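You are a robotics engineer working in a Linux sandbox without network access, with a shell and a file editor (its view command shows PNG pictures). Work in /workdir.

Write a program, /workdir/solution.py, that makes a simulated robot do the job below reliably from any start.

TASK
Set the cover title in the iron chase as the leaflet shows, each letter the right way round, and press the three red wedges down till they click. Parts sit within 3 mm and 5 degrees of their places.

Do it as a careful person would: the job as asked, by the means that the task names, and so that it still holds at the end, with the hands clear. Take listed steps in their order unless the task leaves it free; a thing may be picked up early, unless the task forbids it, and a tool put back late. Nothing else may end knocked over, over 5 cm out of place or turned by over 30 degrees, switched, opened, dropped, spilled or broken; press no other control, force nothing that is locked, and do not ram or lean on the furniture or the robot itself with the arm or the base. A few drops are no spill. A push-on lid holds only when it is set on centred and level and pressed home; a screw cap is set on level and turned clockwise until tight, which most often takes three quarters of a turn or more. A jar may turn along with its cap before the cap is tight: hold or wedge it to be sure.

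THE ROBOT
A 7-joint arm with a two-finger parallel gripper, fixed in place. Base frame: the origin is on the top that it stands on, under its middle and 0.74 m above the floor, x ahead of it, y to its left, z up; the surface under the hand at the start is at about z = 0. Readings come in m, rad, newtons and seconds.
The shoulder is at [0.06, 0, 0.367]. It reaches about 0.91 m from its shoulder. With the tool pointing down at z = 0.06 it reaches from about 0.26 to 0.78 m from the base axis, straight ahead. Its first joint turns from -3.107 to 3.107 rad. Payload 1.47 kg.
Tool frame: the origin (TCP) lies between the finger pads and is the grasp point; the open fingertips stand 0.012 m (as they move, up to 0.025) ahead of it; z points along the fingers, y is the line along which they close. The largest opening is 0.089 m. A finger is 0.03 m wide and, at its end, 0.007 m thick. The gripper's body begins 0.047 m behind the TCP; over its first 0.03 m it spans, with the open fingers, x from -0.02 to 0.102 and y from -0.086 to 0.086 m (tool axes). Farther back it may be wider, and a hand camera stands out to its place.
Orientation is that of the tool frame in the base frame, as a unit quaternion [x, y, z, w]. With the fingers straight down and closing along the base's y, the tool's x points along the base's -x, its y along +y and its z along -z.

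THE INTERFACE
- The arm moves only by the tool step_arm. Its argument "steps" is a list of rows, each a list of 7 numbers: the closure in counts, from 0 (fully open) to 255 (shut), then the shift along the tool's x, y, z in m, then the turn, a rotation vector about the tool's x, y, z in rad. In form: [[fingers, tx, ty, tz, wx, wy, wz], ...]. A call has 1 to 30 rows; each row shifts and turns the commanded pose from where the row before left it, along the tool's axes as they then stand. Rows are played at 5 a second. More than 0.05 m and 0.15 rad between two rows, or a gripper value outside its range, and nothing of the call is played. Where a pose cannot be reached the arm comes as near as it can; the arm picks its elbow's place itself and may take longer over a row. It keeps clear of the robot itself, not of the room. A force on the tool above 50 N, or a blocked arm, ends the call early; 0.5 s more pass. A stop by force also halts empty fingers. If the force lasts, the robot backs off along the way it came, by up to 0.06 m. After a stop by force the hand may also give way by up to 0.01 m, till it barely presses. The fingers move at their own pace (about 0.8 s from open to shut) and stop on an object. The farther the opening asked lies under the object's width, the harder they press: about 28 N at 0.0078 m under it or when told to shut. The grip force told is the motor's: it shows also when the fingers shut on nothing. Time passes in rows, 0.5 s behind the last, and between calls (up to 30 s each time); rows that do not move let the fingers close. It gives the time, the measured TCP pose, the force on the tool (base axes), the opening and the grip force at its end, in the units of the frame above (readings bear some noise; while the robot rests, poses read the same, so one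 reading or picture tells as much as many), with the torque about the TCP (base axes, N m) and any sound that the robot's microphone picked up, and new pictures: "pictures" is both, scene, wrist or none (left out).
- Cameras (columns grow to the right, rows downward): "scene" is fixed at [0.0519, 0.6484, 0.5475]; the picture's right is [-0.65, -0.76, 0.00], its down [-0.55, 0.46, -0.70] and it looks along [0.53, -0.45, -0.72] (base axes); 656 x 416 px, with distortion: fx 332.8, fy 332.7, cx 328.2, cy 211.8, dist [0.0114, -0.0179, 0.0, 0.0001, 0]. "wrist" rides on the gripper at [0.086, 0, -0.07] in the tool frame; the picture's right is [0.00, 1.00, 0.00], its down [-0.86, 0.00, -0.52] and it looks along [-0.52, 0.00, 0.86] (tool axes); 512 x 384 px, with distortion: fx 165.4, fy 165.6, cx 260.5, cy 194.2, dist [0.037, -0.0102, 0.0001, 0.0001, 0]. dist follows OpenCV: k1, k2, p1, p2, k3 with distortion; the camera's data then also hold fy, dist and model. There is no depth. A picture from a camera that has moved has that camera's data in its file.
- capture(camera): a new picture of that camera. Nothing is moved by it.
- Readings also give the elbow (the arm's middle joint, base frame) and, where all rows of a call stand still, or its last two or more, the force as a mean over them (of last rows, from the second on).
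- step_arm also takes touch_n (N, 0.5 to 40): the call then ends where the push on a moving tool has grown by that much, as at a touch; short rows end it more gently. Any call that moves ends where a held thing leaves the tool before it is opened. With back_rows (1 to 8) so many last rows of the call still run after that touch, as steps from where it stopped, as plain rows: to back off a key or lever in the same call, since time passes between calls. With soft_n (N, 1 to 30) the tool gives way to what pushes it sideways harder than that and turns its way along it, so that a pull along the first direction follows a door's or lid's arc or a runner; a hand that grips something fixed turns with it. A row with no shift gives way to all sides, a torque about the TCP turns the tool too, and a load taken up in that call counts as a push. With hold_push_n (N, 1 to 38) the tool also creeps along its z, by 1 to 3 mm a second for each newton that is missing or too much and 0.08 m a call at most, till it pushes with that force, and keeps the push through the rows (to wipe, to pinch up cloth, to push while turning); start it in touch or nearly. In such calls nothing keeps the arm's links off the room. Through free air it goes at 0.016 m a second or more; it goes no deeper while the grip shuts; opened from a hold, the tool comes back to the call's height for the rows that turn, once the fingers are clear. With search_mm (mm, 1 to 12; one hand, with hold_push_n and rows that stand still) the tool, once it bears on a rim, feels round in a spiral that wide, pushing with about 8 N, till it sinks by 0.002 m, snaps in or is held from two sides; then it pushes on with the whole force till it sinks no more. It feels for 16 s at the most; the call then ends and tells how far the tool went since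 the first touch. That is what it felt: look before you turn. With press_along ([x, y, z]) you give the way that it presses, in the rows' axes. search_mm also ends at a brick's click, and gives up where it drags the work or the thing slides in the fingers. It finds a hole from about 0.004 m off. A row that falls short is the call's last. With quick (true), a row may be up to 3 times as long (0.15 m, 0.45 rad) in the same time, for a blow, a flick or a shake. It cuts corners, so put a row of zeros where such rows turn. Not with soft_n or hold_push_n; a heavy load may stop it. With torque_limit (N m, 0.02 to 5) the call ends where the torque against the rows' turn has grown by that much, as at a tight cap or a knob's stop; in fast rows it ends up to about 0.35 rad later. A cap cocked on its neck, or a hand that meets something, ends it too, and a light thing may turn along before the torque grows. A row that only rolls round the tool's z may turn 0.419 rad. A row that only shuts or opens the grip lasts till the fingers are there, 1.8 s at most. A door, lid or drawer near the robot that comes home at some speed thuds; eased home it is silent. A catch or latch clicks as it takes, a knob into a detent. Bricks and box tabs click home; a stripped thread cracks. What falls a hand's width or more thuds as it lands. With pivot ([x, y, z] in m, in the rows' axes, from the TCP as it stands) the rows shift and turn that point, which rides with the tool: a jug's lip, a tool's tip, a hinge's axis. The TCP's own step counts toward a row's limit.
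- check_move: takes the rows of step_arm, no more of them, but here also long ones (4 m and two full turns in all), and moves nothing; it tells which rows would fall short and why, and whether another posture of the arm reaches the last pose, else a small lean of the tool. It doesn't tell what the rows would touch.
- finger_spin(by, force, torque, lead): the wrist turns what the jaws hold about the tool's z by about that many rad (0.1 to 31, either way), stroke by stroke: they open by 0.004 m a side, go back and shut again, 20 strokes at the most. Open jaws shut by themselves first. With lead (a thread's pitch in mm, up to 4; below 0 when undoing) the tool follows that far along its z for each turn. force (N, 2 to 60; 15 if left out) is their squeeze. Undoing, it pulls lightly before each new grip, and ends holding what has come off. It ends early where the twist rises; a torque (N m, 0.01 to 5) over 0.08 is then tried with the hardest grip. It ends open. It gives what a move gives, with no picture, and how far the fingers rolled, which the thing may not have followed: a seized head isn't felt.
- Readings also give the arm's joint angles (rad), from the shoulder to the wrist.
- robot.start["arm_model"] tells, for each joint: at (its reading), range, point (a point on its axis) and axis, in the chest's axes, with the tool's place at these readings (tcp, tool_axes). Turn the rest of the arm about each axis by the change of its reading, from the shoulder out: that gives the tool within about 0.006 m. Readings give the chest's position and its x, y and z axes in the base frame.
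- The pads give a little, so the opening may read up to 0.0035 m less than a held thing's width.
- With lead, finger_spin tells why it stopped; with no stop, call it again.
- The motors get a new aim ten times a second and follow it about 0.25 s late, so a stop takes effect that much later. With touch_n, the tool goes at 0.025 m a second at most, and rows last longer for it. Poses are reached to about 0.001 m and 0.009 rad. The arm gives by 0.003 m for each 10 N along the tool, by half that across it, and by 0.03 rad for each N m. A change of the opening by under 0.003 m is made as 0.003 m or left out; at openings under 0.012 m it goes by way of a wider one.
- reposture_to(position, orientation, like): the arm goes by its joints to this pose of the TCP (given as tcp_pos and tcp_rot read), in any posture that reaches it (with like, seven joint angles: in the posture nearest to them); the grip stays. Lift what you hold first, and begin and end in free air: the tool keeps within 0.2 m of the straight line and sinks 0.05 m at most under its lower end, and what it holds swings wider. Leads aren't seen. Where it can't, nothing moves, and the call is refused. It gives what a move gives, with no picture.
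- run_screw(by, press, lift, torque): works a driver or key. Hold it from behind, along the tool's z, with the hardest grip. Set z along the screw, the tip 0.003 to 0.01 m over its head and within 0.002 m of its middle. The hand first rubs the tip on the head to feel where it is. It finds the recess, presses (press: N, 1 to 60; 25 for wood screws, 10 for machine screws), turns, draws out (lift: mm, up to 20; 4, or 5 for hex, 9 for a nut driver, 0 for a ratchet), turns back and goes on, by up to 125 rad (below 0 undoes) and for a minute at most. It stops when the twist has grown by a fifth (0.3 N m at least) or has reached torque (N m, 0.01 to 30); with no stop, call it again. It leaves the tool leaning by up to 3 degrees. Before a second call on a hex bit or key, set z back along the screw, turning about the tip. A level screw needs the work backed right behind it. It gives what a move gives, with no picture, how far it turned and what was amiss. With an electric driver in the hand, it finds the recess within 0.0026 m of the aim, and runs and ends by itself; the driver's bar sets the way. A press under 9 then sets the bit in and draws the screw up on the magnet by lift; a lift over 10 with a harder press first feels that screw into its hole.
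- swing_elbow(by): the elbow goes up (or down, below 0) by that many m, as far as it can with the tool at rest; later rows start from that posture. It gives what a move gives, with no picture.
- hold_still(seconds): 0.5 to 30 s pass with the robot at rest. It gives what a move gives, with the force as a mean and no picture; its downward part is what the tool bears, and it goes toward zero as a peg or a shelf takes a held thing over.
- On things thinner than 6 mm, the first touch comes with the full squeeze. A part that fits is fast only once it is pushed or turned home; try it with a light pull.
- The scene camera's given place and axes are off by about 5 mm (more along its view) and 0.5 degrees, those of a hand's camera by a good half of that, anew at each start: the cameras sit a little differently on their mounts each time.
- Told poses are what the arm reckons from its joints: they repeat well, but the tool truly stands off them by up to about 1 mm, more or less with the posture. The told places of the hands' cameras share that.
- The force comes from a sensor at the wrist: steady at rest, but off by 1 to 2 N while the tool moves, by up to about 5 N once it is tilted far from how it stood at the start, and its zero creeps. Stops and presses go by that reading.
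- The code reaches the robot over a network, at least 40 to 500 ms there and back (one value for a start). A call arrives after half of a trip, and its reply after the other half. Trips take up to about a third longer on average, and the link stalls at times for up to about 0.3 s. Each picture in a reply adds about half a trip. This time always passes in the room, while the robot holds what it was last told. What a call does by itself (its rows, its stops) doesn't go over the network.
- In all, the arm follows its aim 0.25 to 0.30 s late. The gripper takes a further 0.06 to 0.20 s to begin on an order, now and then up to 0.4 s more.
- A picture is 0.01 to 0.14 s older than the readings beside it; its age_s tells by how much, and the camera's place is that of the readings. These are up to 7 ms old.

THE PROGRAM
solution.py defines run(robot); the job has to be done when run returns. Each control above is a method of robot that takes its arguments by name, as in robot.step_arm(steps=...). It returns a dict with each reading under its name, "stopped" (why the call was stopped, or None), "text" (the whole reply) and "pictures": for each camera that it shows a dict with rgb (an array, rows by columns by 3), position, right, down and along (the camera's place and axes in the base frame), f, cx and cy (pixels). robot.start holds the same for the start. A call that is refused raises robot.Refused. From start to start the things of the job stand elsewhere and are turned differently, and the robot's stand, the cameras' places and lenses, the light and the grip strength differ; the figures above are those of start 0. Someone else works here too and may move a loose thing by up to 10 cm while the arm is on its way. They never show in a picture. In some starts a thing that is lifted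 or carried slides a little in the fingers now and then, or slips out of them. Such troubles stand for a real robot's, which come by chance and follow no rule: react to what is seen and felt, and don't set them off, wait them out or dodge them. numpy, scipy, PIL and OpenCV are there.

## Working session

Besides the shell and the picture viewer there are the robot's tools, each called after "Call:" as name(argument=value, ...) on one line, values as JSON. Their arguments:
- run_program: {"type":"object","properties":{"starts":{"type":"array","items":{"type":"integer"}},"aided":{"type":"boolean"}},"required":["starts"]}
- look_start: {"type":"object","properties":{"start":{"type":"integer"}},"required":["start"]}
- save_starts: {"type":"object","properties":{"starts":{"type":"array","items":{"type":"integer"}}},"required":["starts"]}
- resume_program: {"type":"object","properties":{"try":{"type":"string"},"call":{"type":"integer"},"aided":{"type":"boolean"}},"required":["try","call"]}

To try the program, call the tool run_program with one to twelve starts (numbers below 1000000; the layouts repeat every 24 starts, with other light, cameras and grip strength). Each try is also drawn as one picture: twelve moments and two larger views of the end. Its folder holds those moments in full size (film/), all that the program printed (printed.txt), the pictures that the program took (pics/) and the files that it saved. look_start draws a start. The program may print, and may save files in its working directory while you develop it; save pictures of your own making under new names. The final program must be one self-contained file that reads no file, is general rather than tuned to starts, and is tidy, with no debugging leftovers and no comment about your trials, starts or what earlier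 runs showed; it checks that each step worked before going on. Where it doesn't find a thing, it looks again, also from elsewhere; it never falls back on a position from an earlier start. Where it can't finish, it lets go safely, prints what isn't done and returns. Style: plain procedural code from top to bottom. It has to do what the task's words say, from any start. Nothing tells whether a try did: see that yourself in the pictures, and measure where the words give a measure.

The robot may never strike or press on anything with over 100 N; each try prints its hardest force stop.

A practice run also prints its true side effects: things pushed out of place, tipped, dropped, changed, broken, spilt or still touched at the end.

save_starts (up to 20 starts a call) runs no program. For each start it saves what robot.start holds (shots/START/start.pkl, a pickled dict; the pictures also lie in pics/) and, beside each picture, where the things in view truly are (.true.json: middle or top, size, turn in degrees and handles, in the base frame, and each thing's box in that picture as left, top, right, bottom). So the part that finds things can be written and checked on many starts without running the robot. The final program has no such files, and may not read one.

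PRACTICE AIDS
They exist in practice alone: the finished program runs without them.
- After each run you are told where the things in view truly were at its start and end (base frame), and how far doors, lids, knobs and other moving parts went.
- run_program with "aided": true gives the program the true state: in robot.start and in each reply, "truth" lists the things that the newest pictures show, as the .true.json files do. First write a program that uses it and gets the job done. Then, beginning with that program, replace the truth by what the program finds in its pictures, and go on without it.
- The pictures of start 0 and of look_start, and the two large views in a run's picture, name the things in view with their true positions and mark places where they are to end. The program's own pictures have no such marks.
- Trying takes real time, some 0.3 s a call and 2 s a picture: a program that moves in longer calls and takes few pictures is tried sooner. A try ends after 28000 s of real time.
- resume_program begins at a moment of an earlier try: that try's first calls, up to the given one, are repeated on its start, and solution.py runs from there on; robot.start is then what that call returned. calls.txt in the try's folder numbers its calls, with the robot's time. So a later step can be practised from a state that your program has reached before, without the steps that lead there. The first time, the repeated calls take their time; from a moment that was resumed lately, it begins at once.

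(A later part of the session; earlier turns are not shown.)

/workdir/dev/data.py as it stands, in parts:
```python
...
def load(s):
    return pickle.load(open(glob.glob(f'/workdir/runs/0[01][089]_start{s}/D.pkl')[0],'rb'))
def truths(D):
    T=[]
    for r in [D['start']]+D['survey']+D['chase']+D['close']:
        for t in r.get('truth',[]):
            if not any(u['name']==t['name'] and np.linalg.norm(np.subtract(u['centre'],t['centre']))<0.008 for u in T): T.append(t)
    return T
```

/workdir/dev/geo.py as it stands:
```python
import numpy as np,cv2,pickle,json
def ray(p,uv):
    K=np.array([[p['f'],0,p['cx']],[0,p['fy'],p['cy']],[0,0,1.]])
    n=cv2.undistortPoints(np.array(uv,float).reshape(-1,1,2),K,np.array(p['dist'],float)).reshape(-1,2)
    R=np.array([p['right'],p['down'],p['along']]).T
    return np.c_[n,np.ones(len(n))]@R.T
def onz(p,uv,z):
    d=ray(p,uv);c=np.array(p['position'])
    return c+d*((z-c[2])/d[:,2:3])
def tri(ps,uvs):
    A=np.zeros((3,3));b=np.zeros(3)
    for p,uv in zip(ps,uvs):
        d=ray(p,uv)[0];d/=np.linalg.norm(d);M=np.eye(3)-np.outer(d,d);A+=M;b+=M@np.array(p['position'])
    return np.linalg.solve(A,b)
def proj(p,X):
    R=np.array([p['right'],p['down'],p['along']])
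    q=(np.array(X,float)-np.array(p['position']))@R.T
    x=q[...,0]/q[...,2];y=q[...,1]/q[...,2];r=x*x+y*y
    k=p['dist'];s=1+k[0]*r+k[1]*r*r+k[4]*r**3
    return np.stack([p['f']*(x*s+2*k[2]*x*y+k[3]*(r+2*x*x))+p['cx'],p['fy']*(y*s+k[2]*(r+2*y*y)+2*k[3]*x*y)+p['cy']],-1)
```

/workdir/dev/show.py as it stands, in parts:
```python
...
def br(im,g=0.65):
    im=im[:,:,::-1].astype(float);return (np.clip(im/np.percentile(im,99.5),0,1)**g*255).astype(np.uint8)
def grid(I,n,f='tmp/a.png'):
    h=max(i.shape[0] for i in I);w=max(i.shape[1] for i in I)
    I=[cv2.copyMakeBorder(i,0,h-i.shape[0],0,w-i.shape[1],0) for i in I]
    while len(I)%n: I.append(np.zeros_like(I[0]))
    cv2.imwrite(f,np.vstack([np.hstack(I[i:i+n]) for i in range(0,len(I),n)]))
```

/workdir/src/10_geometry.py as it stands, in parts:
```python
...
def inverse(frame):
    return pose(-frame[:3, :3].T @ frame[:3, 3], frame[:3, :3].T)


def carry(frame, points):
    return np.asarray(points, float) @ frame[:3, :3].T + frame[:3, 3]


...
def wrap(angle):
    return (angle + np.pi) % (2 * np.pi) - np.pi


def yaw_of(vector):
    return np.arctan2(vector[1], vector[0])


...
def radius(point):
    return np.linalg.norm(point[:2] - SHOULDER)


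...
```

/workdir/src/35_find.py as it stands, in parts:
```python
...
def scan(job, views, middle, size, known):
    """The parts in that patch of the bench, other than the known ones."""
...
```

```bash
cd /workdir && cat src/35_find.py; cat dev/env.py dev/data.py dev/show.py dev/build.py dev/collect.py
```

```text
# ---------------------------------------------------------------- finding the bench

def outline_filter(size, yaw, cell, rim):
    """A filter that weighs the inside of a turned rectangle against a rim round it."""
    half = int((np.linalg.norm(size[:2]) / 2 + rim) / cell) + 1
    ticks = np.arange(-half, half + 1) * cell
    over = (np.abs(np.stack(np.meshgrid(ticks, ticks), -1) @ turn((0, 0, yaw))[:2, :2]) - size[:2] / 2).max(-1)
    inside, around = over < 0, (over > 0.3 * rim) & (over < rim)
    return np.float32(inside / inside.sum() - around / around.sum())


def level_prior(z):
    """For a thing that lies flat with its middle at that height."""
    return lambda frame: (np.r_[0, 0, z - frame[2, 3], swing(frame[:3, 2], UP)], np.array([1e3, 1e3, 1e10, 1e9, 1e9, 1]))


def find_mat(views):
    """The mat is warmer in colour than the table; its y axis points away from the robot."""
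    cell = 0.005
    xs, ys = np.meshgrid(np.arange(-0.5, 1.1, cell), np.arange(-1.0, 1.1, cell))
    grid = np.stack([xs, ys, np.full_like(xs, MAT[2])], -1)
    warming = 0
    for view in views:
        places = pixels(view, grid)
        free = cv2.erode(sample(view.free, places), np.ones((5, 5))) > 0.9
        warming = warming + 4 * slope(blurred(sample(view.chroma.sum(-1), places), 1.0)) * free
    best = (-np.inf, None)
    for yaw in np.radians(np.arange(0, 180, 1.5)):
        score = 0
        for normal, (depth, length) in ((np.exp(1j * yaw), MAT[:2] / 2), (1j * np.exp(1j * yaw), MAT[1::-1] / 2)):
            kernel = np.zeros((201, 201), np.float32)
            for side in (1, -1):
                line = (side * depth + 1j * np.arange(-length, length, cell)) * normal / cell + (100.5 + 100.5j)
                kernel[line.imag.astype(int), line.real.astype(int)] = -side
            step = np.float32(np.clip((warming * normal.conj()).real, -0.4, 0.4))
            score = score + cv2.filter2D(step, -1, kernel, borderType=cv2.BORDER_CONSTANT)
        if score.max() > best[0]:
            best = (score.max(), flat(xs.flat[score.argmax()], ys.flat[score.argmax()], 0, yaw))
    mat = best[1]
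    return mat if mat[:2, 1] @ (mat[:2, 3] - SHOULDER) > 0 else mat @ flat(0, 0, 0, np.pi)


def refit_mat(job, views):
    slab = fit(views, form_of("mat", 0.01), shifted(job.mat, MAT[2] / 2 * UP), level_prior(MAT[2] / 2),
               fixtures(job), spreads=(10, 8, 5, 3, 2, 1))
    job.mat = flat(*slab[:2, 3], 0, yaw_of(slab[:3, 0]))


def find_leaflet(job, views):
    """The leaflet leans back behind the mat; job.leaflet is the middle of its foot."""
    board = pose(axes=turn((LEAFLET_SLOPE, 0, 0))) @ pose((0, LEAFLET[1] / 2, 0))
    frames = np.array([job.mat @ flat(slide, LEAFLET_FOOT, 0, yaw) @ board
                       for slide in (-0.06, -0.03, 0, 0.03, 0.06) for yaw in np.radians(np.arange(-3, 3.1, 1))])
    job.leaflet = search(views, form_of("leaflet", 0.015), frames, 0.018, 0.002)[0][1] @ inverse(board)


# ---------------------------------------------------------------- finding the things on it

def within(frame, size, point):
    return (np.abs(carry(inverse(frame), point)[..., :2]) < size[:2] / 2).all(-1)


def floor_height(job):
    return job.chase[2, 3] + CHASE[2] / 2 - BED[2]


def chase_walls(job):
    """The walls and ribs of the chase, as boxes."""
    wall, middle = (CHASE[0] - BED[0]) / 2, (CHASE + BED) / 4
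    boxes = [((side * middle[0], 0, 0), (wall, *CHASE[1:])) for side in (1, -1)]
    boxes += [((0, side * middle[1], 0), (CHASE[0], wall, CHASE[2])) for side in (1, -1)]
    boxes += [((x, y, 0), (0.004, 0.008, CHASE[2]) if y < -0.05 else (0.008, 0.004, CHASE[2])) for x, y in RIBS]
    return [(job.chase @ pose(place), np.array(size)) for place, size in boxes]


def ground(job, point):
    """The height of what a part would stand on there."""
    if job.chase is not None and within(job.chase, CHASE, point):
        return floor_height(job) + (0 if within(job.chase, BED, point) else BED[2])
    return MAT[2] if within(job.mat, MAT, point) else 0.0


def resting_prior(job, kind):
    """A part mostly lies flat on the ground; the farther it is seen to be from that, the less this counts."""
    def prior(frame):
        upright = max(np.r_[frame[:3, :3].T, -frame[:3, :3].T], key=lambda axis: axis[2])
        tilt = swing(upright, UP)
        rise = ground(job, frame[:3, 3]) + height_of(kind, frame[:3, :3]) - frame[2, 3]
        level = 4 / (0.015 ** 2 + tilt @ tilt)
        return np.r_[0, 0, rise, tilt], np.array([1e4, 1e4, 4 / (MM ** 2 + rise ** 2), level, level, 10])
    return prior


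def resting_poses(job, kind, spot, axes, yaws):
    """Ways for a part to rest at the spot: flat on the ground or, at the mat's edge, across it."""
    flats = [turn((0, 0, yaw)) @ axes for yaw in yaws]
    options = [(turned, ground(job, spot)) for turned in flats]
    local = carry(inverse(job.mat), spot)
    for side in (0, 1):
        outward = np.sign(local[side]) * job.mat[:3, side]
        beyond = abs(local[side]) - MAT[side] / 2
        for turned in flats:
            extent = np.abs(outward @ turned) @ size_of(kind) / 2
            if -0.012 < beyond < extent + 0.012:
                tilt = min(0.4, MAT[2] / (extent + np.clip(beyond, 0.3 * extent, extent)))
                options += [(turn(tilt * np.cross(UP, outward)) @ turned, 0.0), (turned, MAT[2] - ground(job, spot))]
    return np.array([pose((*spot[:2], base + height_of(kind, turned)), turned) for turned, base in options])


def sharpness(view, point):
    """Pixels for each square millimetre of the bench at that point."""
    middle, ahead, aside = pixels(view, point + MM * np.array([(0, 0, 0), (1, 0, 0), (0, 1, 0)]))
    return abs(((ahead - middle) * np.conj(aside - middle)).imag)


def views_on(job, views, point, count):
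    """The views that show the point best."""
    ring = point + corners_of((0.03, 0.03, 0.01))
    worth = [sharpness(view, point) * (sample(view.free, pixels(view, ring))
                                       * ~hidden(ring, eye_of(view)[:3, 3], fixtures(job))).mean() ** 2
             for view in views]
    return [views[i] for i in np.argsort(worth)[::-1][:count] if worth[i] > max(0.06, 0.1 * max(worth))]


def cue_maps(job, views, middle, size):
    """The bench from above: redness and yellowness as against the mat's, and where corners are."""
    xs, ys = np.meshgrid(*(np.arange(-half, half, CELL) for half in np.asarray(size) / 2))
    grid = carry(pose((*middle[:2], 0.02), job.mat[:3, :3]), np.stack([xs, ys, 0 * xs], -1))
    total, weight = np.zeros(xs.shape + (3,), np.float32), np.zeros(xs.shape, np.float32)
    for view in views:
        places, eye = pixels(view, grid), eye_of(view)[:3, 3]
        free = sample(view.free, places) > 0.9
        free[free] = ~hidden(eye + (grid[free] - eye) * eye[2] / (eye[2] - 0.02), eye, fixtures(job))
        edges = sample(view.edges, places) * free
        edges *= np.abs(edges) ** 3
        corners = blurred(np.abs(edges), 3.5) - np.abs(blurred(edges, 3.5))
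        share = np.float32(free * (eye[2] - 0.02) ** 2 / np.linalg.norm(grid - eye, axis=-1) ** 4)
        total += share[..., None] * np.dstack([sample(view.chroma, places) - job.tint, corners])
        weight += share
    red, yellow, corners = cv2.split(total / (weight[..., None] + 1))
    return Record(grid=grid, red=red, yellow=yellow, corners=corners, weight=weight)


def tint_of(job, views):
    """The mat's colour, which the other colours are measured against."""
    points = carry(job.mat, list(product(np.linspace(-0.42, 0.42, 40), np.linspace(-0.14, 0.14, 14), [MAT[2]])))
    return np.median(np.concatenate([sample(view.chroma, pixels(view, points))[sample(view.free, pixels(view, points)) > 0.9]
                                     for view in views]), axis=0)


def hue_of(job, views, kind, frame):
    """A part's redness and yellowness."""
    points = carry(frame, lattice(-0.3 * size_of(kind), 0.3 * size_of(kind), 0.004))
    return np.median(np.concatenate([sample(view.chroma, pixels(view, points))[sample(view.free, pixels(view, points)) > 0.9]
                                     for view in views] + [[job.tint]]), axis=0) - job.tint


def peaks(maps, cue, size, least):
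    """Spots and turns at which a rectangle of that size stands out in the cue, the clearest first."""
    yaws = np.arange(0, np.pi, 0.01 / max(size)) if size[0] != size[1] else [0.0]
    scores = np.array([cv2.filter2D(np.float32(cue), -1, outline_filter(np.array(size), yaw, CELL, 0.012)) for yaw in yaws])
    best = scores.max(0)
    rows, columns = np.nonzero((best == cv2.dilate(best, np.ones((9, 9)))) & (best > least))
    across = yaw_of(maps.grid[0, 1] - maps.grid[0, 0])
    return [(maps.grid[row, column], across + yaws[scores[:, row, column].argmax()])
            for row, column in sorted(zip(rows, columns), key=lambda cell: -best[cell])]


def find_chase(job, views):
    """The chase is a grey rectangle, and its red ribs tell which way round it lies."""
    maps = cue_maps(job, views, job.mat[:3, 3], MAT[:2] + 0.2)
    grey = np.clip(-maps.yellow, 0, 0.2) * within(job.mat, MAT, maps.grid)
    spot, yaw = peaks(maps, grey, CHASE[:2], 0.0)[0]
    level = MAT[2] + CHASE[2] / 2
    frames = np.array([flat(*spot[:2], level, yaw + quarter + swerve)
                       for quarter in (0, np.pi / 2) for swerve in np.arange(-0.3, 0.31, 0.03)])
    views = views_on(job, views, spot, 4)
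    frame = search(views, form_of("chase", 0.008), frames, 0.045, 0.003)[0][1]
    frame = fit(views, form_of("chase", 0.004), frame, level_prior(level), spreads=(3, 2, 1.2))
    ribs = np.c_[RIBS, np.zeros(len(RIBS))]
    job.chase = max((frame, frame @ flat(0, 0, 0, np.pi)),
                    key=lambda option: sum(sample(blurred(view.chroma[..., 0], 2), pixels(view, carry(option, ribs))).sum()
                                           for view in views))


def box_of(thing):
    return thing.frame, size_of(thing.kind)


def appraise(job, views, kind, frame, others):
    """Fit a part of that kind from that pose, and weigh the evidence for it."""
    form = form_of(kind, 0.002 if kind not in BARS else 0.003)
    boxes = [box_of(thing) for thing in others if distance(thing.frame, frame) < 0.16] + fixtures(job)[:1]
    if job.chase is not None and distance(job.chase, frame) < 0.2:
        boxes += chase_walls(job)
    frame = fit(views, form, frame, resting_prior(job, kind), boxes, spreads=(1.5, 1.0, 0.7, 0.5))
    match, seen = support(views, form, frame, boxes)
    read = legibility(views, kind, frame) if kind in LETTERS else 0.0
    red, yellow = hue_of(job, views, kind, frame)
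    (least_red, most_red), (least_yellow, most_yellow) = HUES.get(kind, HUES["block"])
    real = match > 0.45 and seen > 12 and least_red < red < most_red and least_yellow < yellow < most_yellow
    return Record(kind=kind, frame=frame, match=match, read=read, real=real, hue=(red, yellow),
                  merit=(match - 0.3) * seen * (1 + max(read, 0) ** 2))


def recognise(job, views, options, spot, yaws, reach, others):
    """The part that explains the spot best, out of the options (kind and way of lying), or None."""
    trials = []
    for kind, axes in options:
        frames = resting_poses(job, kind, spot, axes, yaws)
        form = form_of(kind, 0.007 if kind in BARS else 0.004)
        trials += [(score, kind, frame) for score, frame in search(views[:3], form, frames, reach, 0.002)[:3]]
    trials.sort(key=lambda trial: -trial[0])
    found = [appraise(job, views, kind, frame, others) for _, kind, frame in trials[:8]]
    found = [thing for thing in found if thing.real and not any(overlap(thing, other) for other in others)]
    return max(found, key=lambda thing: thing.merit, default=None)


def overlap(thing, other):
    core = size_of(thing.kind) / 2 - 0.003
    return gap_to_box(carry(thing.frame, lattice(-core, core, 0.006)), *box_of(other)).min() < -MM


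def lying(kinds):
    return [(kind, axes) for kind in kinds for axes in ways_to_lie(kind)]


def upright(kinds):
    return [(kind, np.eye(3)) for kind in kinds]


def scan(job, views, middle, size, known):
    """The parts in that patch of the bench, other than the known ones."""
    maps = cue_maps(job, views, middle, size)
    found = []

    def spots(cue, footprint, least, berth):
        for spot, yaw in peaks(maps, cue, footprint, least):
            boxes = [box_of(thing) for thing in known + found] + chase_walls(job)
            if min(gap_to_box(np.r_[spot[:2], frame[2, 3]], frame, sides) for frame, sides in boxes) > berth:
                yield spot, yaw, views_on(job, views, spot, 4)

    def note(thing):
        found.extend([thing] if thing else [])

    on_bench = np.maximum(maps.red, 0)
    for kinds, cue, footprint, least in ((WEDGES, np.clip(maps.red - maps.yellow - 0.45, 0, 0.3), (0.034, 0.019), 0.12),
                                         (["side bar"], np.clip(maps.yellow - maps.red - 0.15, 0, 0.2), (0.098, 0.016), 0.05),
                                         (["long bar", "thin strip"], np.minimum(on_bench, 0.25), (0.129, 0.014), 0.06)):
        for spot, yaw, near in spots(cue, footprint, least, 0.003):
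            yaws = np.arange(0, 2 * np.pi, 0.2) if kinds is WEDGES else yaw + np.arange(-0.08, 0.09, 0.04)
            note(recognise(job, near, upright(kinds) + lying(kinds), spot, yaws, 0.01, known + found))
    yaws = np.arange(0, 2 * np.pi, np.pi / 12)
    wooden = maps.corners * (maps.yellow > -0.2)
    for standing in (True, False):
        for spot, _, near in spots(wooden, (0.022, 0.022), 0.03, 0.009):
            thing = recognise(job, near, upright(LETTERS) if standing else upright(LETTERS) + lying(LETTERS), spot, yaws, 0.01, known + found)
            note(thing if thing and (thing.read > 0.65 or not standing) else None)
    return found
import sys;sys.path.insert(0,'/workdir/dev')
import data,build,glob,pickle,time
from show import br,grid
from data import load,truths
for _f in sorted(glob.glob('/workdir/src/*.py')): exec(compile(open(_f).read(),_f,'exec'))
np.set_printoptions(precision=2,suppress=True,linewidth=160)
def V(job,r):
    job.reply=r;job.tool=tool_pose(r);return view_of(job,r)
def tframe(t): return flat(*t['centre'],np.radians(t['yaw']))
def draw(view,items,scale=2,crop=None):
    im=cv2.resize(br(view.rgb),None,fx=scale,fy=scale,interpolation=cv2.INTER_CUBIC)
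    for form,frame,*rest in items:
        P,pl,n,sh=trace(view,form,frame)
        for p in pl[sh>0.05]:
            q=(p+0.5+0.5j)*scale-0.5-0.5j
            if 0<=q.real<im.shape[1] and 0<=q.imag<im.shape[0]: cv2.circle(im,(int(q.real*8),int(q.imag*8)),6,(255,0,255),-1,cv2.LINE_AA,3)
        if rest:
            q=pixels(view,frame[:3,3])*scale
            if abs(q)<5000: cv2.putText(im,rest[0],(int(q.real)+15,int(q.imag)-15),0,0.55,(255,0,0),2)
    if crop is not None:
        c,h=crop;q=pixels(view,np.array(c))*scale
        return cv2.getRectSubPix(im,(h,h),(float(q.real),float(q.imag)))
    return im[:int(310*scale)]
MO=pickle.load(open('/workdir/tmp/mounts.pkl','rb'))
def setup(s,calibrated=True):
    D=load(s);job=Record(mount=MO[s][0].copy() if calibrated else np.eye(4),chase=None,things=[])
    scene=view_of(job,D['start'],'scene');job.mat=D['mat'];job.leaflet=job.mat@pose((0,0.18,0))
    sv=[view_of(job,r) for r in D['survey']]
    return D,job,scene,sv
def tint(job,views):
    P=carry(job.mat,np.array(list(product(np.linspace(-.42,.42,40),np.linspace(-.14,.14,14),[MAT[2]]))))
    return np.median(np.concatenate([sample(v.chroma,pixels(v,P))[sample(v.free,pixels(v,P))>0.9] for v in views]),0)
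import sys;sys.path.insert(0,'/workdir/dev')
import glob,pickle,re
from show import *
def load(s):
    return pickle.load(open(glob.glob(f'/workdir/runs/0[01][089]_start{s}/D.pkl')[0],'rb'))
def truths(D):
    T=[]
    for r in [D['start']]+D['survey']+D['chase']+D['close']:
        for t in r.get('truth',[]):
            if not any(u['name']==t['name'] and np.linalg.norm(np.subtract(u['centre'],t['centre']))<0.008 for u in T): T.append(t)
    return T
import sys;sys.path.insert(0,'/workdir/dev')
from geo import *
def br(im,g=0.65):
    im=im[:,:,::-1].astype(float);return (np.clip(im/np.percentile(im,99.5),0,1)**g*255).astype(np.uint8)
def grid(I,n,f='tmp/a.png'):
    h=max(i.shape[0] for i in I);w=max(i.shape[1] for i in I)
    I=[cv2.copyMakeBorder(i,0,h-i.shape[0],0,w-i.shape[1],0) for i in I]
    while len(I)%n: I.append(np.zeros_like(I[0]))
    cv2.imwrite(f,np.vstack([np.hstack(I[i:i+n]) for i in range(0,len(I),n)]))
import glob,sys
def source(): return ''.join(open(f).read() for f in sorted(glob.glob('/workdir/src/*.py')))
if __name__=='__main__':
    s=source()
    for extra in sys.argv[1:]: s+='\n\n'+open(f'/workdir/dev/{extra}.py').read()
    compile(s,'solution.py','exec');open('/workdir/solution.py','w').write(s);print(len(s.splitlines()),'lines')

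import pickle
def proj0(p,X):
    R=np.array([p['right'],p['down'],p['along']])
    q=(np.array(X,float)-np.array(p['position']))@R.T
    x=q[...,0]/q[...,2];y=q[...,1]/q[...,2];r=x*x+y*y
    k=p['dist'];s=1+k[0]*r+k[1]*r*r+k[4]*r**3
    return np.stack([p['f']*(x*s)+p['cx'],p['fy']*(y*s)+p['cy']],-1)
def find_mat0(pics):
    res=0.005;xs=np.arange(-0.5,1.1,res);ys=np.arange(-1.0,1.1,res)
    X,Y=np.meshgrid(xs,ys);P=np.stack([X,Y,0*X+0.004],-1)
    gx=gy=0
    for p in pics:
        im=cv2.GaussianBlur(p['rgb'].astype(np.float32),(0,0),1.0)+6
        w=np.log(im[...,0]/im[...,2])
        uv=proj0(p,P).astype(np.float32);d=P-p['position']
        ok=(d@p['along']>0.45*np.linalg.norm(d,axis=-1))
        w=cv2.remap(w,uv[...,0],uv[...,1],cv2.INTER_LINEAR,borderValue=np.nan);w[~ok]=np.nan
        gx=gx+np.nan_to_num(np.roll(w,-2,1)-np.roll(w,2,1));gy=gy+np.nan_to_num(np.roll(w,-2,0)-np.roll(w,2,0))
    best=(-1,)
    for a in np.radians(np.arange(0,180,1.5)):
        u=np.array([np.cos(a),np.sin(a)]);v=np.array([-u[1],u[0]]);sc=0
        for n,t,hn,ht in ((u,v,0.45,0.16),(v,u,0.16,0.45)):
            g=np.clip(gx*n[0]+gy*n[1],-0.4,0.4).astype(np.float32)
            k=np.zeros((201,201),np.float32)
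            for s in (1,-1):
                q=np.round((s*hn*n+np.outer(np.arange(-ht,ht,res),t))/res).astype(int)+100
                k[q[:,1],q[:,0]]=-s
            sc=sc+cv2.filter2D(g,-1,k,borderType=cv2.BORDER_CONSTANT)
        i=np.unravel_index(sc.argmax(),sc.shape)
        if sc[i]>best[0]: best=(sc[i],X[i],Y[i],a)
    m=flat(best[1],best[2],0,best[3])
    return m if m[:2,1]@(m[:2,3]-SHOULDER)>0 else m@flat(0,0,0,np.pi)
def run(robot):
    s=robot.start;M=s['arm_model']
    model=Record(chest=np.array(s['chest position']),axis=np.array([a/np.linalg.norm(a) for a in np.array(M['axis'])]),point=np.array(M['point']),at=np.array(M['at']),limits=np.array(M['range']).T,tool=pose(M['tcp'],Rotation.from_matrix(np.array(M['tool_axes']).T).as_matrix()))
    job=Record(robot=robot,model=model,reply=s,aim=tool_pose(s),tool=tool_pose(s),opening=WIDE)
    job.mat=find_mat0([s['pictures']['scene']]);job.leaflet=job.mat@pose((0,0.18,0))
    D={'start':s,'mat':job.mat,'survey':[],'chase':[],'close':[]};log=[]
    unfold(job);log.append(job.reply['text']);D['high']=robot.capture(camera='wrist')
    def look(key,T,h,ahead,heading,firm=0.02):
        try:
            travel(job,viewpoint(job,np.array(T),h,ahead,heading,firm),WIDE,picture=True);D[key].append(job.reply)
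            log.append(f"{key} {job.reply['time_s']} {job.reply['tcp_pos']} {job.reply['joint angles']}")
            raise_elbow(job)
        except Trouble as e: log.append(f'TROUBLE {key} {T} {e} {job.reply["text"]}');print('TROUBLE',key,e)
    pts=[(u,v*(1 if i%2 else -1)) for i,u in enumerate((-0.42,-0.25,-0.08,0.08,0.25,0.42)) for v in (-0.09,0.09)]
    if carry(inverse(job.mat),job.aim[:3,3])[0]>0: pts=pts[::-1]
    for u,v in pts:
        T=carry(job.mat,(u,v,0.025));look('survey',T,0.22,0.05,bearing(T))
    tr=s['truth'];c=np.array(tr[0]['centre'])
    for a in (-2.1,0,2.1): look('chase',c,0.17,0.05,bearing(c)+a,0.2)
    odd=[t for t in tr[1:] if t['tilt']>0][:3]
    for t in odd or tr[1:2]:
        c=np.array(t['centre']);look('close',c,0.14,0.08,bearing(c));look('close',c,0.14,0.0,None)
    pickle.dump(D,open('D.pkl','wb'));open('log.txt','w').write('\n'.join(log))
```

View /workdir/start0/pics/000_scene.png

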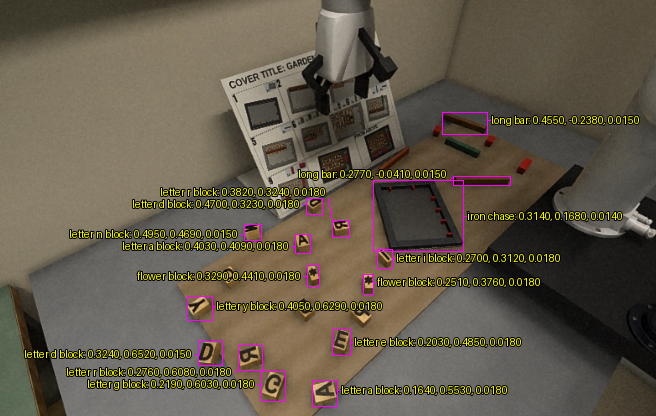

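```bash
cd /workdir && cat tmp/t5.py; ls shots/0 shots/0/pics; cat shots/0/pics/*scene.true.json | head -60; ls runs/007_start8 runs/007_start8/pics | head -40; cat runs/007_start8/printed.txt | head -30
```

```text
import sys;sys.path.insert(0,'dev')
from env import *
from collections import Counter
from multiprocessing import Pool
WANT=Counter(list('NEDRAG*YRAID*BCP')+['long bar']*2+['thin strip','side bar','short wedge','short wedge','long wedge'])
def nm(t):
    n=t['name'];return '*' if n.startswith('flower') else n[7].upper() if n.startswith('letter') else n
def one(s):
    cv2.setNumThreads(1)
    D,job,scene,sv=setup(s);t=time.time()
    refit_mat(job,sv);find_leaflet(job,sv);job.tint=tint_of(job,sv)
    find_chase(job,sv);c=tframe(D['start']['truth'][0]);t1=time.time()
    T=scan(job,sv,job.mat[:3,3],MAT[:2]+0.24,[])
    got=Counter(t.kind for t in T);msg=f"{s} chase {distance(c,job.chase)*1e3:.1f} {np.degrees(wrap(yaw_of(c[:3,0])-yaw_of(job.chase[:3,0]))):.1f} t {t1-t:.1f} {time.time()-t1:.1f} missing {dict(WANT-got)} extra {dict(got-WANT)}"
    for tr in D['survey'][-1]['truth'][1:]:
        b=min(T,key=lambda t:np.linalg.norm(t.frame[:3,3]-tr['centre']));e=np.linalg.norm(b.frame[:3,3]-tr['centre'])*1e3
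        tilt=np.degrees(np.arccos(abs(b.frame[2,2]) if b.kind in BARS else b.frame[2,2]));dy=np.degrees(wrap((yaw_of(b.frame[:3,0])-np.radians(tr['yaw']))*len(likenesses(b.kind)[:2])))/len(likenesses(b.kind)[:2])
        if b.kind!=nm(tr) or e>2.5 or abs(tilt-tr['tilt'])>4 or (tr['tilt']<5 and abs(dy)>3): msg+=f"\n    {nm(tr)} tilt {tr['tilt']}: {b.kind} e {e:.1f} tilt {tilt:.0f} dy {dy:.0f} match {b.match:.2f} read {b.read:.2f}"
    return msg,(job.mat,job.leaflet,job.tint,job.chase,T)
if __name__=='__main__':
    S=[int(a) for a in sys.argv[1:]] or range(24,48);out={}
    with Pool(2) as p:
        for s,(m,o) in zip(S,p.imap(one,S)): print(m,flush=True);out[s]=o
    if len(out)==24: pickle.dump(out,open('tmp/scan.pkl','wb'))
shots/0:
pics
start.pkl

shots/0/pics:
000_scene.json
000_scene.png
000_scene.true.json
000_wrist.json
000_wrist.png
000_wrist.true.json
{"time_s": 0.0, "things": [{"name": "iron chase", "centre": [0.314, 0.168, 0.014], "size": [0.194, 0.147, 0.015], "yaw": -36.0, "tilt": 0, "foot_top_z": [0.006, 0.021], "box": [373, 180, 463, 251]}, {"name": "letter n block", "centre": [0.495, 0.469, 0.015], "size": [0.02, 0.03, 0.023], "yaw": 149.0, "tilt": 16, "foot_top_z": [0.0, 0.031], "box": [244, 224, 261, 240]}, {"name": "letter e block", "centre": [0.203, 0.485, 0.018], "size": [0.02, 0.03, 0.023], "yaw": 32.0, "tilt": 0, "foot_top_z": [0.006, 0.029], "box": [332, 329, 350, 355]}, {"name": "letter d block", "centre": [0.47, 0.323, 0.018], "size": [0.021, 0.03, 0.023], "yaw": -178.0, "tilt": 0, "foot_top_z": [0.006, 0.029], "box": [306, 198, 322, 214]}, {"name": "letter r block", "centre": [0.382, 0.324, 0.018], "size": [0.022, 0.03, 0.023], "yaw": -26.0, "tilt": 0, "foot_top_z": [0.006, 0.029], "box": [332, 220, 349, 237]}, {"name": "letter a block", "centre":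 [0.403, 0.409, 0.018], "size": [0.023, 0.03, 0.023], "yaw": -113.0, "tilt": 0, "foot_top_z": [0.006, 0.029], "box": [295, 234, 310, 253]}, {"name": "letter g block", "centre": [0.219, 0.603, 0.018], "size": [0.022, 0.03, 0.023], "yaw": 32.0, "tilt": 0, "foot_top_z": [0.006, 0.029], "box": [261, 371, 285, 401]}, {"name": "flower block", "centre": [0.329, 0.441, 0.018], "size": [0.014, 0.03, 0.023], "yaw": 68.0, "tilt": 0, "foot_top_z": [0.006, 0.029], "box": [307, 265, 319, 286]}, {"name": "letter y block", "centre": [0.405, 0.629, 0.018], "size": [0.022, 0.03, 0.023], "yaw": 2.0, "tilt": 0, "foot_top_z": [0.006, 0.029], "box": [187, 296, 212, 320]}, {"name": "letter r block", "centre": [0.276, 0.608, 0.018], "size": [0.022, 0.03, 0.023], "yaw": -20.0, "tilt": 0, "foot_top_z": [0.006, 0.029], "box": [238, 345, 262, 370]}, {"name": "letter a block", "centre": [0.164, 0.553, 0.018], "size": [0.023, 0.03, 0.023], "yaw": -27.0, "tilt": 0, "foot_top_z": [0.006, 0.029], "box": [312, 380, 337, 406]}, {"name": "letter i block", "centre": [0.27, 0.312, 0.018], "size": [0.012, 0.03, 0.023], "yaw": -99.0, "tilt": 0, "foot_top_z": [0.006, 0.029], "box": [377, 249, 392, 268]}, {"name": "letter d block", "centre": [0.324, 0.652, 0.015], "size": [0.021, 0.03, 0.023], "yaw": 41.0, "tilt": 13, "foot_top_z": [0.0, 0.031], "box": [198, 341, 222, 365]}, {"name": "flower block", "centre": [0.251, 0.376, 0.018], "size": [0.014, 0.03, 0.023], "yaw": -128.0, "tilt": 0, "foot_top_z": [0.006, 0.029], "box": [363, 274, 373, 294]}, {"name": "long bar", "centre": [0.455, -0.238, 0.015], "size": [0.129, 0.015, 0.018], "yaw": -170.0, "tilt": 0, "foot_top_z": [0.006, 0.024], "box": [442, 112, 487, 134]}, {"name": "long bar", "centre": [0.277, -0.041, 0.015], "size": [0.129, 0.015, 0.018], "yaw": 50.0,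 "tilt": 0, "foot_top_z": [0.006, 0.024], "box": [453, 176, 510, 185]}]}runs/007_start8:
L.pkl
calls.txt
film
film.png
log.txt
pics
printed.txt
solution.py

runs/007_start8/pics:
000_scene.json
000_scene.png
000_wrist.json
000_wrist.png
007_wrist.json
007_wrist.png
011_wrist.json
011_wrist.png
012_wrist.json
012_wrist.png
013_wrist.json
013_wrist.png
015_wrist.json
015_wrist.png
016_wrist.json
016_wrist.png
019_wrist.json
019_wrist.png
025_wrist.json
025_wrist.png
026_wrist.json
026_wrist.png
040_wrist.json
040_wrist.png
```

```bash
cd /workdir && cat dev/leaf2.py | head -40; ls runs/002_start1 runs/004_start8 runs/004_start8/pics | head -70; ls *.png 2>/dev/null; cat runs/007_start8/log.txt | cut -c1-260 | tail -42
```

```text
import sys;sys.path.insert(0,'dev')
from geo import *
L=pickle.load(open('runs/004_start8/L.pkl','rb'))
P=[r['pictures']['wrist'] for r in L]
def rect(p,y0,y1,v0,v1,res=0.0002):
    ys=np.arange(y0,y1,-res);vs=np.arange(v1,v0,-res)
    Y,V=np.meshgrid(ys,vs)
    X=np.stack([0.5+0.5*V,Y,0.866*V],-1)
    uv=proj(p,X).astype(np.float32)
    im=cv2.remap(p['rgb'][:,:,::-1].astype(np.float32),uv[...,0],uv[...,1],cv2.INTER_CUBIC)
    im=np.clip(im/np.percentile(im,97),0,1)**0.6*255
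    return im.astype(np.uint8)
a=rect(P[11],0.36,0.2,0.0,0.11);b=rect(P[12],0.24,0.08,0,0.11)
c=rect(P[9],0.50,0.34,0,0.11);d=rect(P[5],0.24,0.08,0.09,0.20)
h=min(x.shape[0] for x in (a,b,c,d));w=min(x.shape[1] for x in (a,b,c,d))
a,b,c,d=[x[:h,:w] for x in (a,b,c,d)]
cv2.imwrite('tmp/a.png',np.vstack([np.hstack([a,b]),np.hstack([c,d])]))
runs/002_start1:
pics

runs/004_start8:
L.pkl
calls.txt
film
film.png
pics
printed.txt
solution.py

runs/004_start8/pics:
000_scene.json
000_scene.png
000_wrist.json
000_wrist.png
002_wrist.json
002_wrist.png
003_wrist.json
003_wrist.png
005_wrist.json
005_wrist.png
006_wrist.json
006_wrist.png
007_wrist.json
007_wrist.png
009_wrist.json
009_wrist.png
010_wrist.json
010_wrist.png
011_wrist.json
011_wrist.png
012_wrist.json
012_wrist.png
014_wrist.json
014_wrist.png
015_wrist.json
015_wrist.png
016_wrist.json
016_wrist.png
018_wrist.json
018_wrist.png
020_scene.json
020_scene.png
020_wrist.json
020_wrist.png
021_wrist.json
021_wrist.png
tcp_rot: [0.708, 0.706, -0.001, 0.002]
contact_force: [-5.4, -7.9, 29.5]
mean force: [-5.1, -7.5, 27.97]
wrist_torque: [-0.11, 0.14, -0.01]
opening: 0.0
grip_force: 21.8
joint angles: [0.88, 0.305, 0.047, 2.716, -0.145, 0.126, -0.501]
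elbow: [0.1462, 0.108, 0.631]
joints allow a turn about the tool's z of: [4.538, -3.316]
chest position: [0.0001, -0.0001, 0.367]
chest axes: [[1.0, 0.0, 0.0002], [0.0, 1.0, 0.0003], [-0.0002, -0.0003, 1.0]]
heard: snap
41.4 [0.25   0.2696 0.0593] err [ -0.5  -0.2 -10.7] [-0.003  0.003 -0.007] q37 0.065 -0.517 o 0.0 [0.4, -0.1, -0.1]  []
45.1 [0.2996 0.2896 0.0598] err [ -0.4  -0.4 -10.2] [ 0.008  0.    -0.006] q37 -0.176 0.641 o 0.0 [0.1, -0.3, 0.1]  []
46.5 [0.3293 0.2894 0.0391] err [ -0.7  -0.6 -10.9] [ 0.006 -0.002 -0.006] q37 -0.136 0.559 o 0.0 [0.1, -0.3, -0.2]  []
47.8 [0.3317 0.2903 0.0331] err [-3.3  0.3 -2.9] [ 0.006 -0.002 -0.008] q37 -0.127 0.552 o 0.0 [-9.9, -5.0, 21.9]  []
49.5 [0.3321 0.2902 0.0332] err [-22.9   0.2  -2.8] [ 0.004 -0.002 -0.008] q37 -0.129 0.553 o 0.0 [0.5, -0.6, 1.1] stopped in row 5: th []
50.9 [0.3319 0.2903 0.0332] err [-0.8  0.1  0. ] [ 0.006 -0.004 -0.008] q37 -0.127 0.552 o 0.0 [0.0, -0.5, 0.5]  []
52.3 [0.3328 0.2899 0.033 ] err [-0.5 -0.3 -0.2] [ 0.006 -0.004 -0.008] q37 -0.127 0.55 o 0.0 [-0.1, -0.5, 0.0]  []
53.8 [0.3343 0.2905 0.0332] err [0.4 0.3 0. ] [ 0.006 -0.004 -0.008] q37 -0.129 0.548 o 0.0 [0.0, -0.5, 0.3]  []
55.3 [0.3343 0.2905 0.0332] err [-0.2  0.3  0. ] [ 0.006 -0.004 -0.008] q37 -0.129 0.548 o 0.0 [0.1, -0.5, 0.2]  []
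56.8 [0.3352 0.2901 0.0331] err [ 0.1 -0.1 -0.1] [ 0.006 -0.004 -0.008] q37 -0.129 0.546 o 0.0 [0.2, -0.4, 0.2]  []
58.2 [0.3351 0.2901 0.0331] err [-0.6 -0.1 -0.1] [ 0.006 -0.004 -0.008] q37 -0.129 0.546 o 0.0 [0.2, -0.2, 0.2]  []
59.5 [0.3297 0.2901 0.0358] err [-0.3  0.1 -0.2] [ 0.006 -0.004 -0.008] q37 -0.133 0.559 o 0.0 [0.0, -0.6, 0.2]  []
61.0 [0.2993 0.2891 0.0698] err [-0.7 -0.9 -0.2] [ 0.006 -0.004 -0.008] q37 -0.204 0.661 o 0.0 [0.1, -0.1, 0.1]  []
63.6 [0.298  0.4999 0.1014] err [-2.  -0.1  1.4] [-0.002 -0.006 -0.005] q37 -0.346 1.689 o 0.0 [0.1, -0.2, 0.2]  []
65.5 [0.298  0.4995 0.1011] err [-2.  -0.5  1.1] [-0.001 -0.004 -0.006] q37 -0.445 2.026 o 0.0 [-0.3, -0.1, 0.1]  []
67.1 [0.2985 0.499  0.1011] err [-1.5 -1.   1.1] [-0.001 -0.007 -0.006] q37 -0.497 2.29 o 0.0 [-0.2, -0.4, 0.0]  []
68.7 [0.2981 0.4991 0.101 ] err [-1.9 -0.9  1. ] [-0.002 -0.007 -0.009] q37 -0.531 2.466 o 0.0 [0.2, -0.3, 0.0]  []
72.6 [0.2987 0.4987 0.1009] err [-1.3 -1.3  0.9] [ 0.004 -0.002 -0.008] q37 -0.183 0.991 o 0.0 [0.1, -0.2, 0.0]  []
time_s: 73.8
tcp_pos: [0.2987, 0.4988, 0.1008]
tcp_rot: [1.0, 0.004, -0.001, -0.002]
contact_force: [-0.2, -0.4, 0.1]
wrist_torque: [0.04, -0.03, 0.0]
opening: 0.0
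grip_force: 22.4
joint angles: [1.297, 0.62, -0.183, 1.894, 0.183, 0.642, 0.991]
elbow: [0.127, 0.202, 0.5759]
out of reach, approached as far as the arm can: row 1
chest position: [0.0002, 0.0, 0.367]
chest axes: [[1.0, 0.0, 0.0], [0.0, 1.0, 0.0], [0.0, 0.0, 1.0]]
```

```bash
cd /workdir && python dev/leaf2.py && cp tmp/a.png tmp/b.png && python - <<'E'
import sys;sys.path.insert(0,'dev')
from show import *
I=[cv2.imread(f'runs/007_start8/pics/{n}_wrist.png')[:,:,::-1] for n in ('013','015','016','019','025','026')]
grid([br(i) for i in I],3)
E
```

```text
(no output)
```

View /workdir/tmp/b.png

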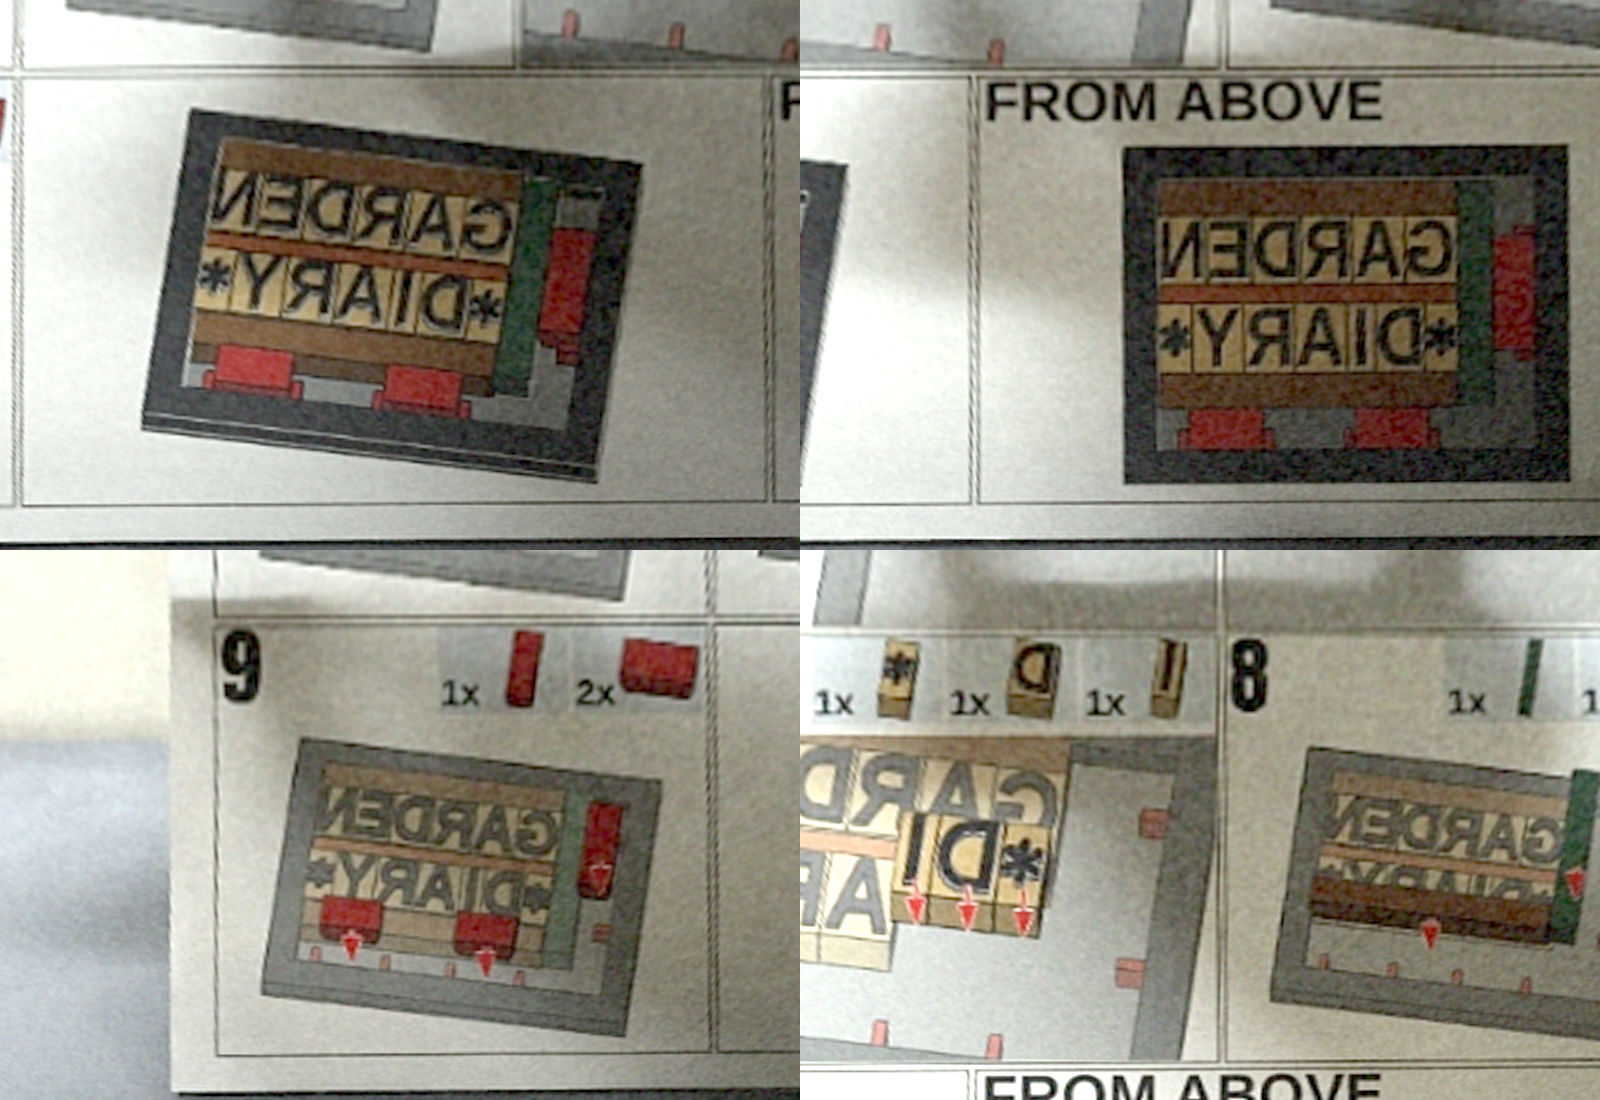

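View /workdir/tmp/a.png

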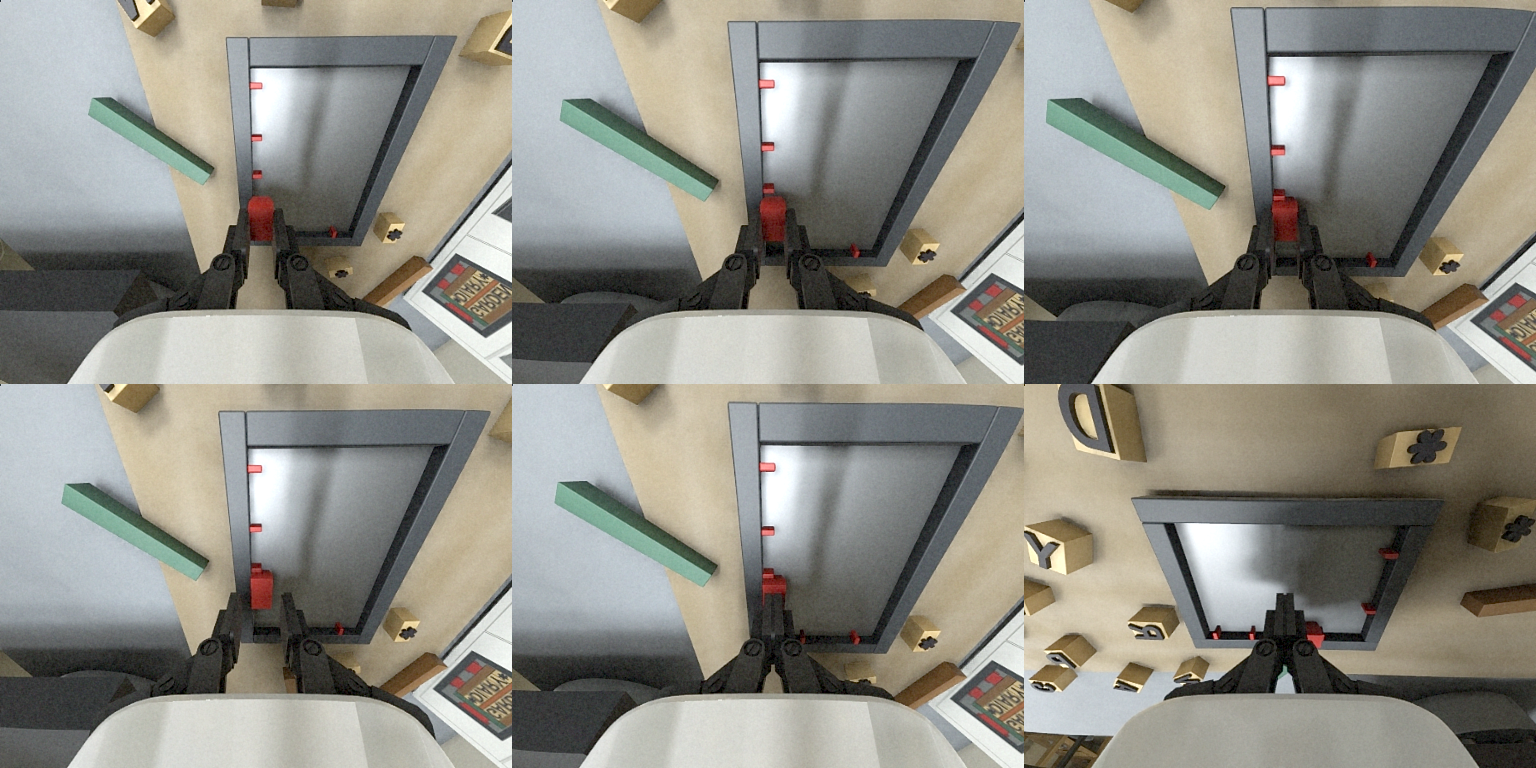

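```bash
cd /workdir
python - <<'E'
import sys;sys.path.insert(0,'dev')
from env import *
S=pickle.load(open('tmp/scan.pkl','rb'))
for s in range(24,48):
    D=load(s);T=D['start']['truth']
    odd=[(t['name'][:8],t['tilt']) for t in truths(D) if t['tilt']>3 and ('bar' in t['name'] or t['tilt']>30)]
    mat,leaf,tint,chase,things=S[s]
    mine=[(t.kind,int(np.degrees(np.arccos(abs(t.frame[2,2]))))) for t in things if t.kind not in LETTERS and abs(t.frame[2,2])<0.99]
    c=carry(inverse(mat),chase[:3,3])
    print(s-24,odd,mine,'chase r %.2f'%radius(chase[:3,3]),'mat xy',c[:2],'yaw %.0f'%np.degrees(wrap(yaw_of(chase[:3,0])-yaw_of(mat[:3,0]))))
E
```

```text
0 [] [] chase r 0.31 mat xy [ 0.02 -0.01] yaw 54
1 [('letter y', 90)] [] chase r 0.38 mat xy [ 0.   -0.02] yaw 0
2 [('long bar', 5)] [('long bar', 75)] chase r 0.31 mat xy [-0.   -0.02] yaw -0
3 [] [('short wedge', 88), ('long wedge', 9)] chase r 0.38 mat xy [-0.   -0.02] yaw -0
4 [('flower b', 90), ('long bar', 5)] [('long wedge', 8)] chase r 0.34 mat xy [-0.   -0.02] yaw -0
5 [('flower b', 90)] [] chase r 0.38 mat xy [ 0.   -0.02] yaw -0
6 [] [] chase r 0.32 mat xy [0.02 0.  ] yaw 87
7 [] [('short wedge', 13)] chase r 0.32 mat xy [ 0.03 -0.01] yaw 99
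8 [] [] chase r 0.38 mat xy [-0.   -0.02] yaw -0
9 [('letter a', 90)] [] chase r 0.36 mat xy [ 0.   -0.02] yaw -0
10 [] [('short wedge', 13)] chase r 0.35 mat xy [ 0.   -0.02] yaw -0
11 [] [('short wedge', 19)] chase r 0.31 mat xy [-0.   -0.02] yaw -0
12 [] [] chase r 0.35 mat xy [0.02 0.01] yaw 3
13 [('letter r', 90)] [] chase r 0.36 mat xy [0.04 0.  ] yaw -72
14 [] [] chase r 0.38 mat xy [-0.01 -0.03] yaw 86
15 [('letter g', 90), ('long bar', 90)] [('long bar', 89)] chase r 0.31 mat xy [-0.   -0.02] yaw -0
16 [('flower b', 90)] [('side bar', 11)] chase r 0.33 mat xy [ 0.02 -0.01] yaw -42
17 [('letter i', 90), ('long bar', 90)] [('long bar', 88)] chase r 0.33 mat xy [-0.05 -0.1 ] yaw 101
18 [('letter r', 90)] [] chase r 0.32 mat xy [0.08 0.01] yaw -92
19 [] [] chase r 0.41 mat xy [-0.   -0.02] yaw -0
20 [] [('thin strip', 89)] chase r 0.38 mat xy [ 0.   -0.02] yaw -0
21 [('long bar', 6)] [] chase r 0.31 mat xy [-0.   -0.02] yaw -0
22 [('letter i', 90)] [] chase r 0.39 mat xy [-0.05 -0.08] yaw 79
23 [('long bar', 5)] [('short wedge', 16)] chase r 0.42 mat xy [ 0.   -0.02] yaw -0
```

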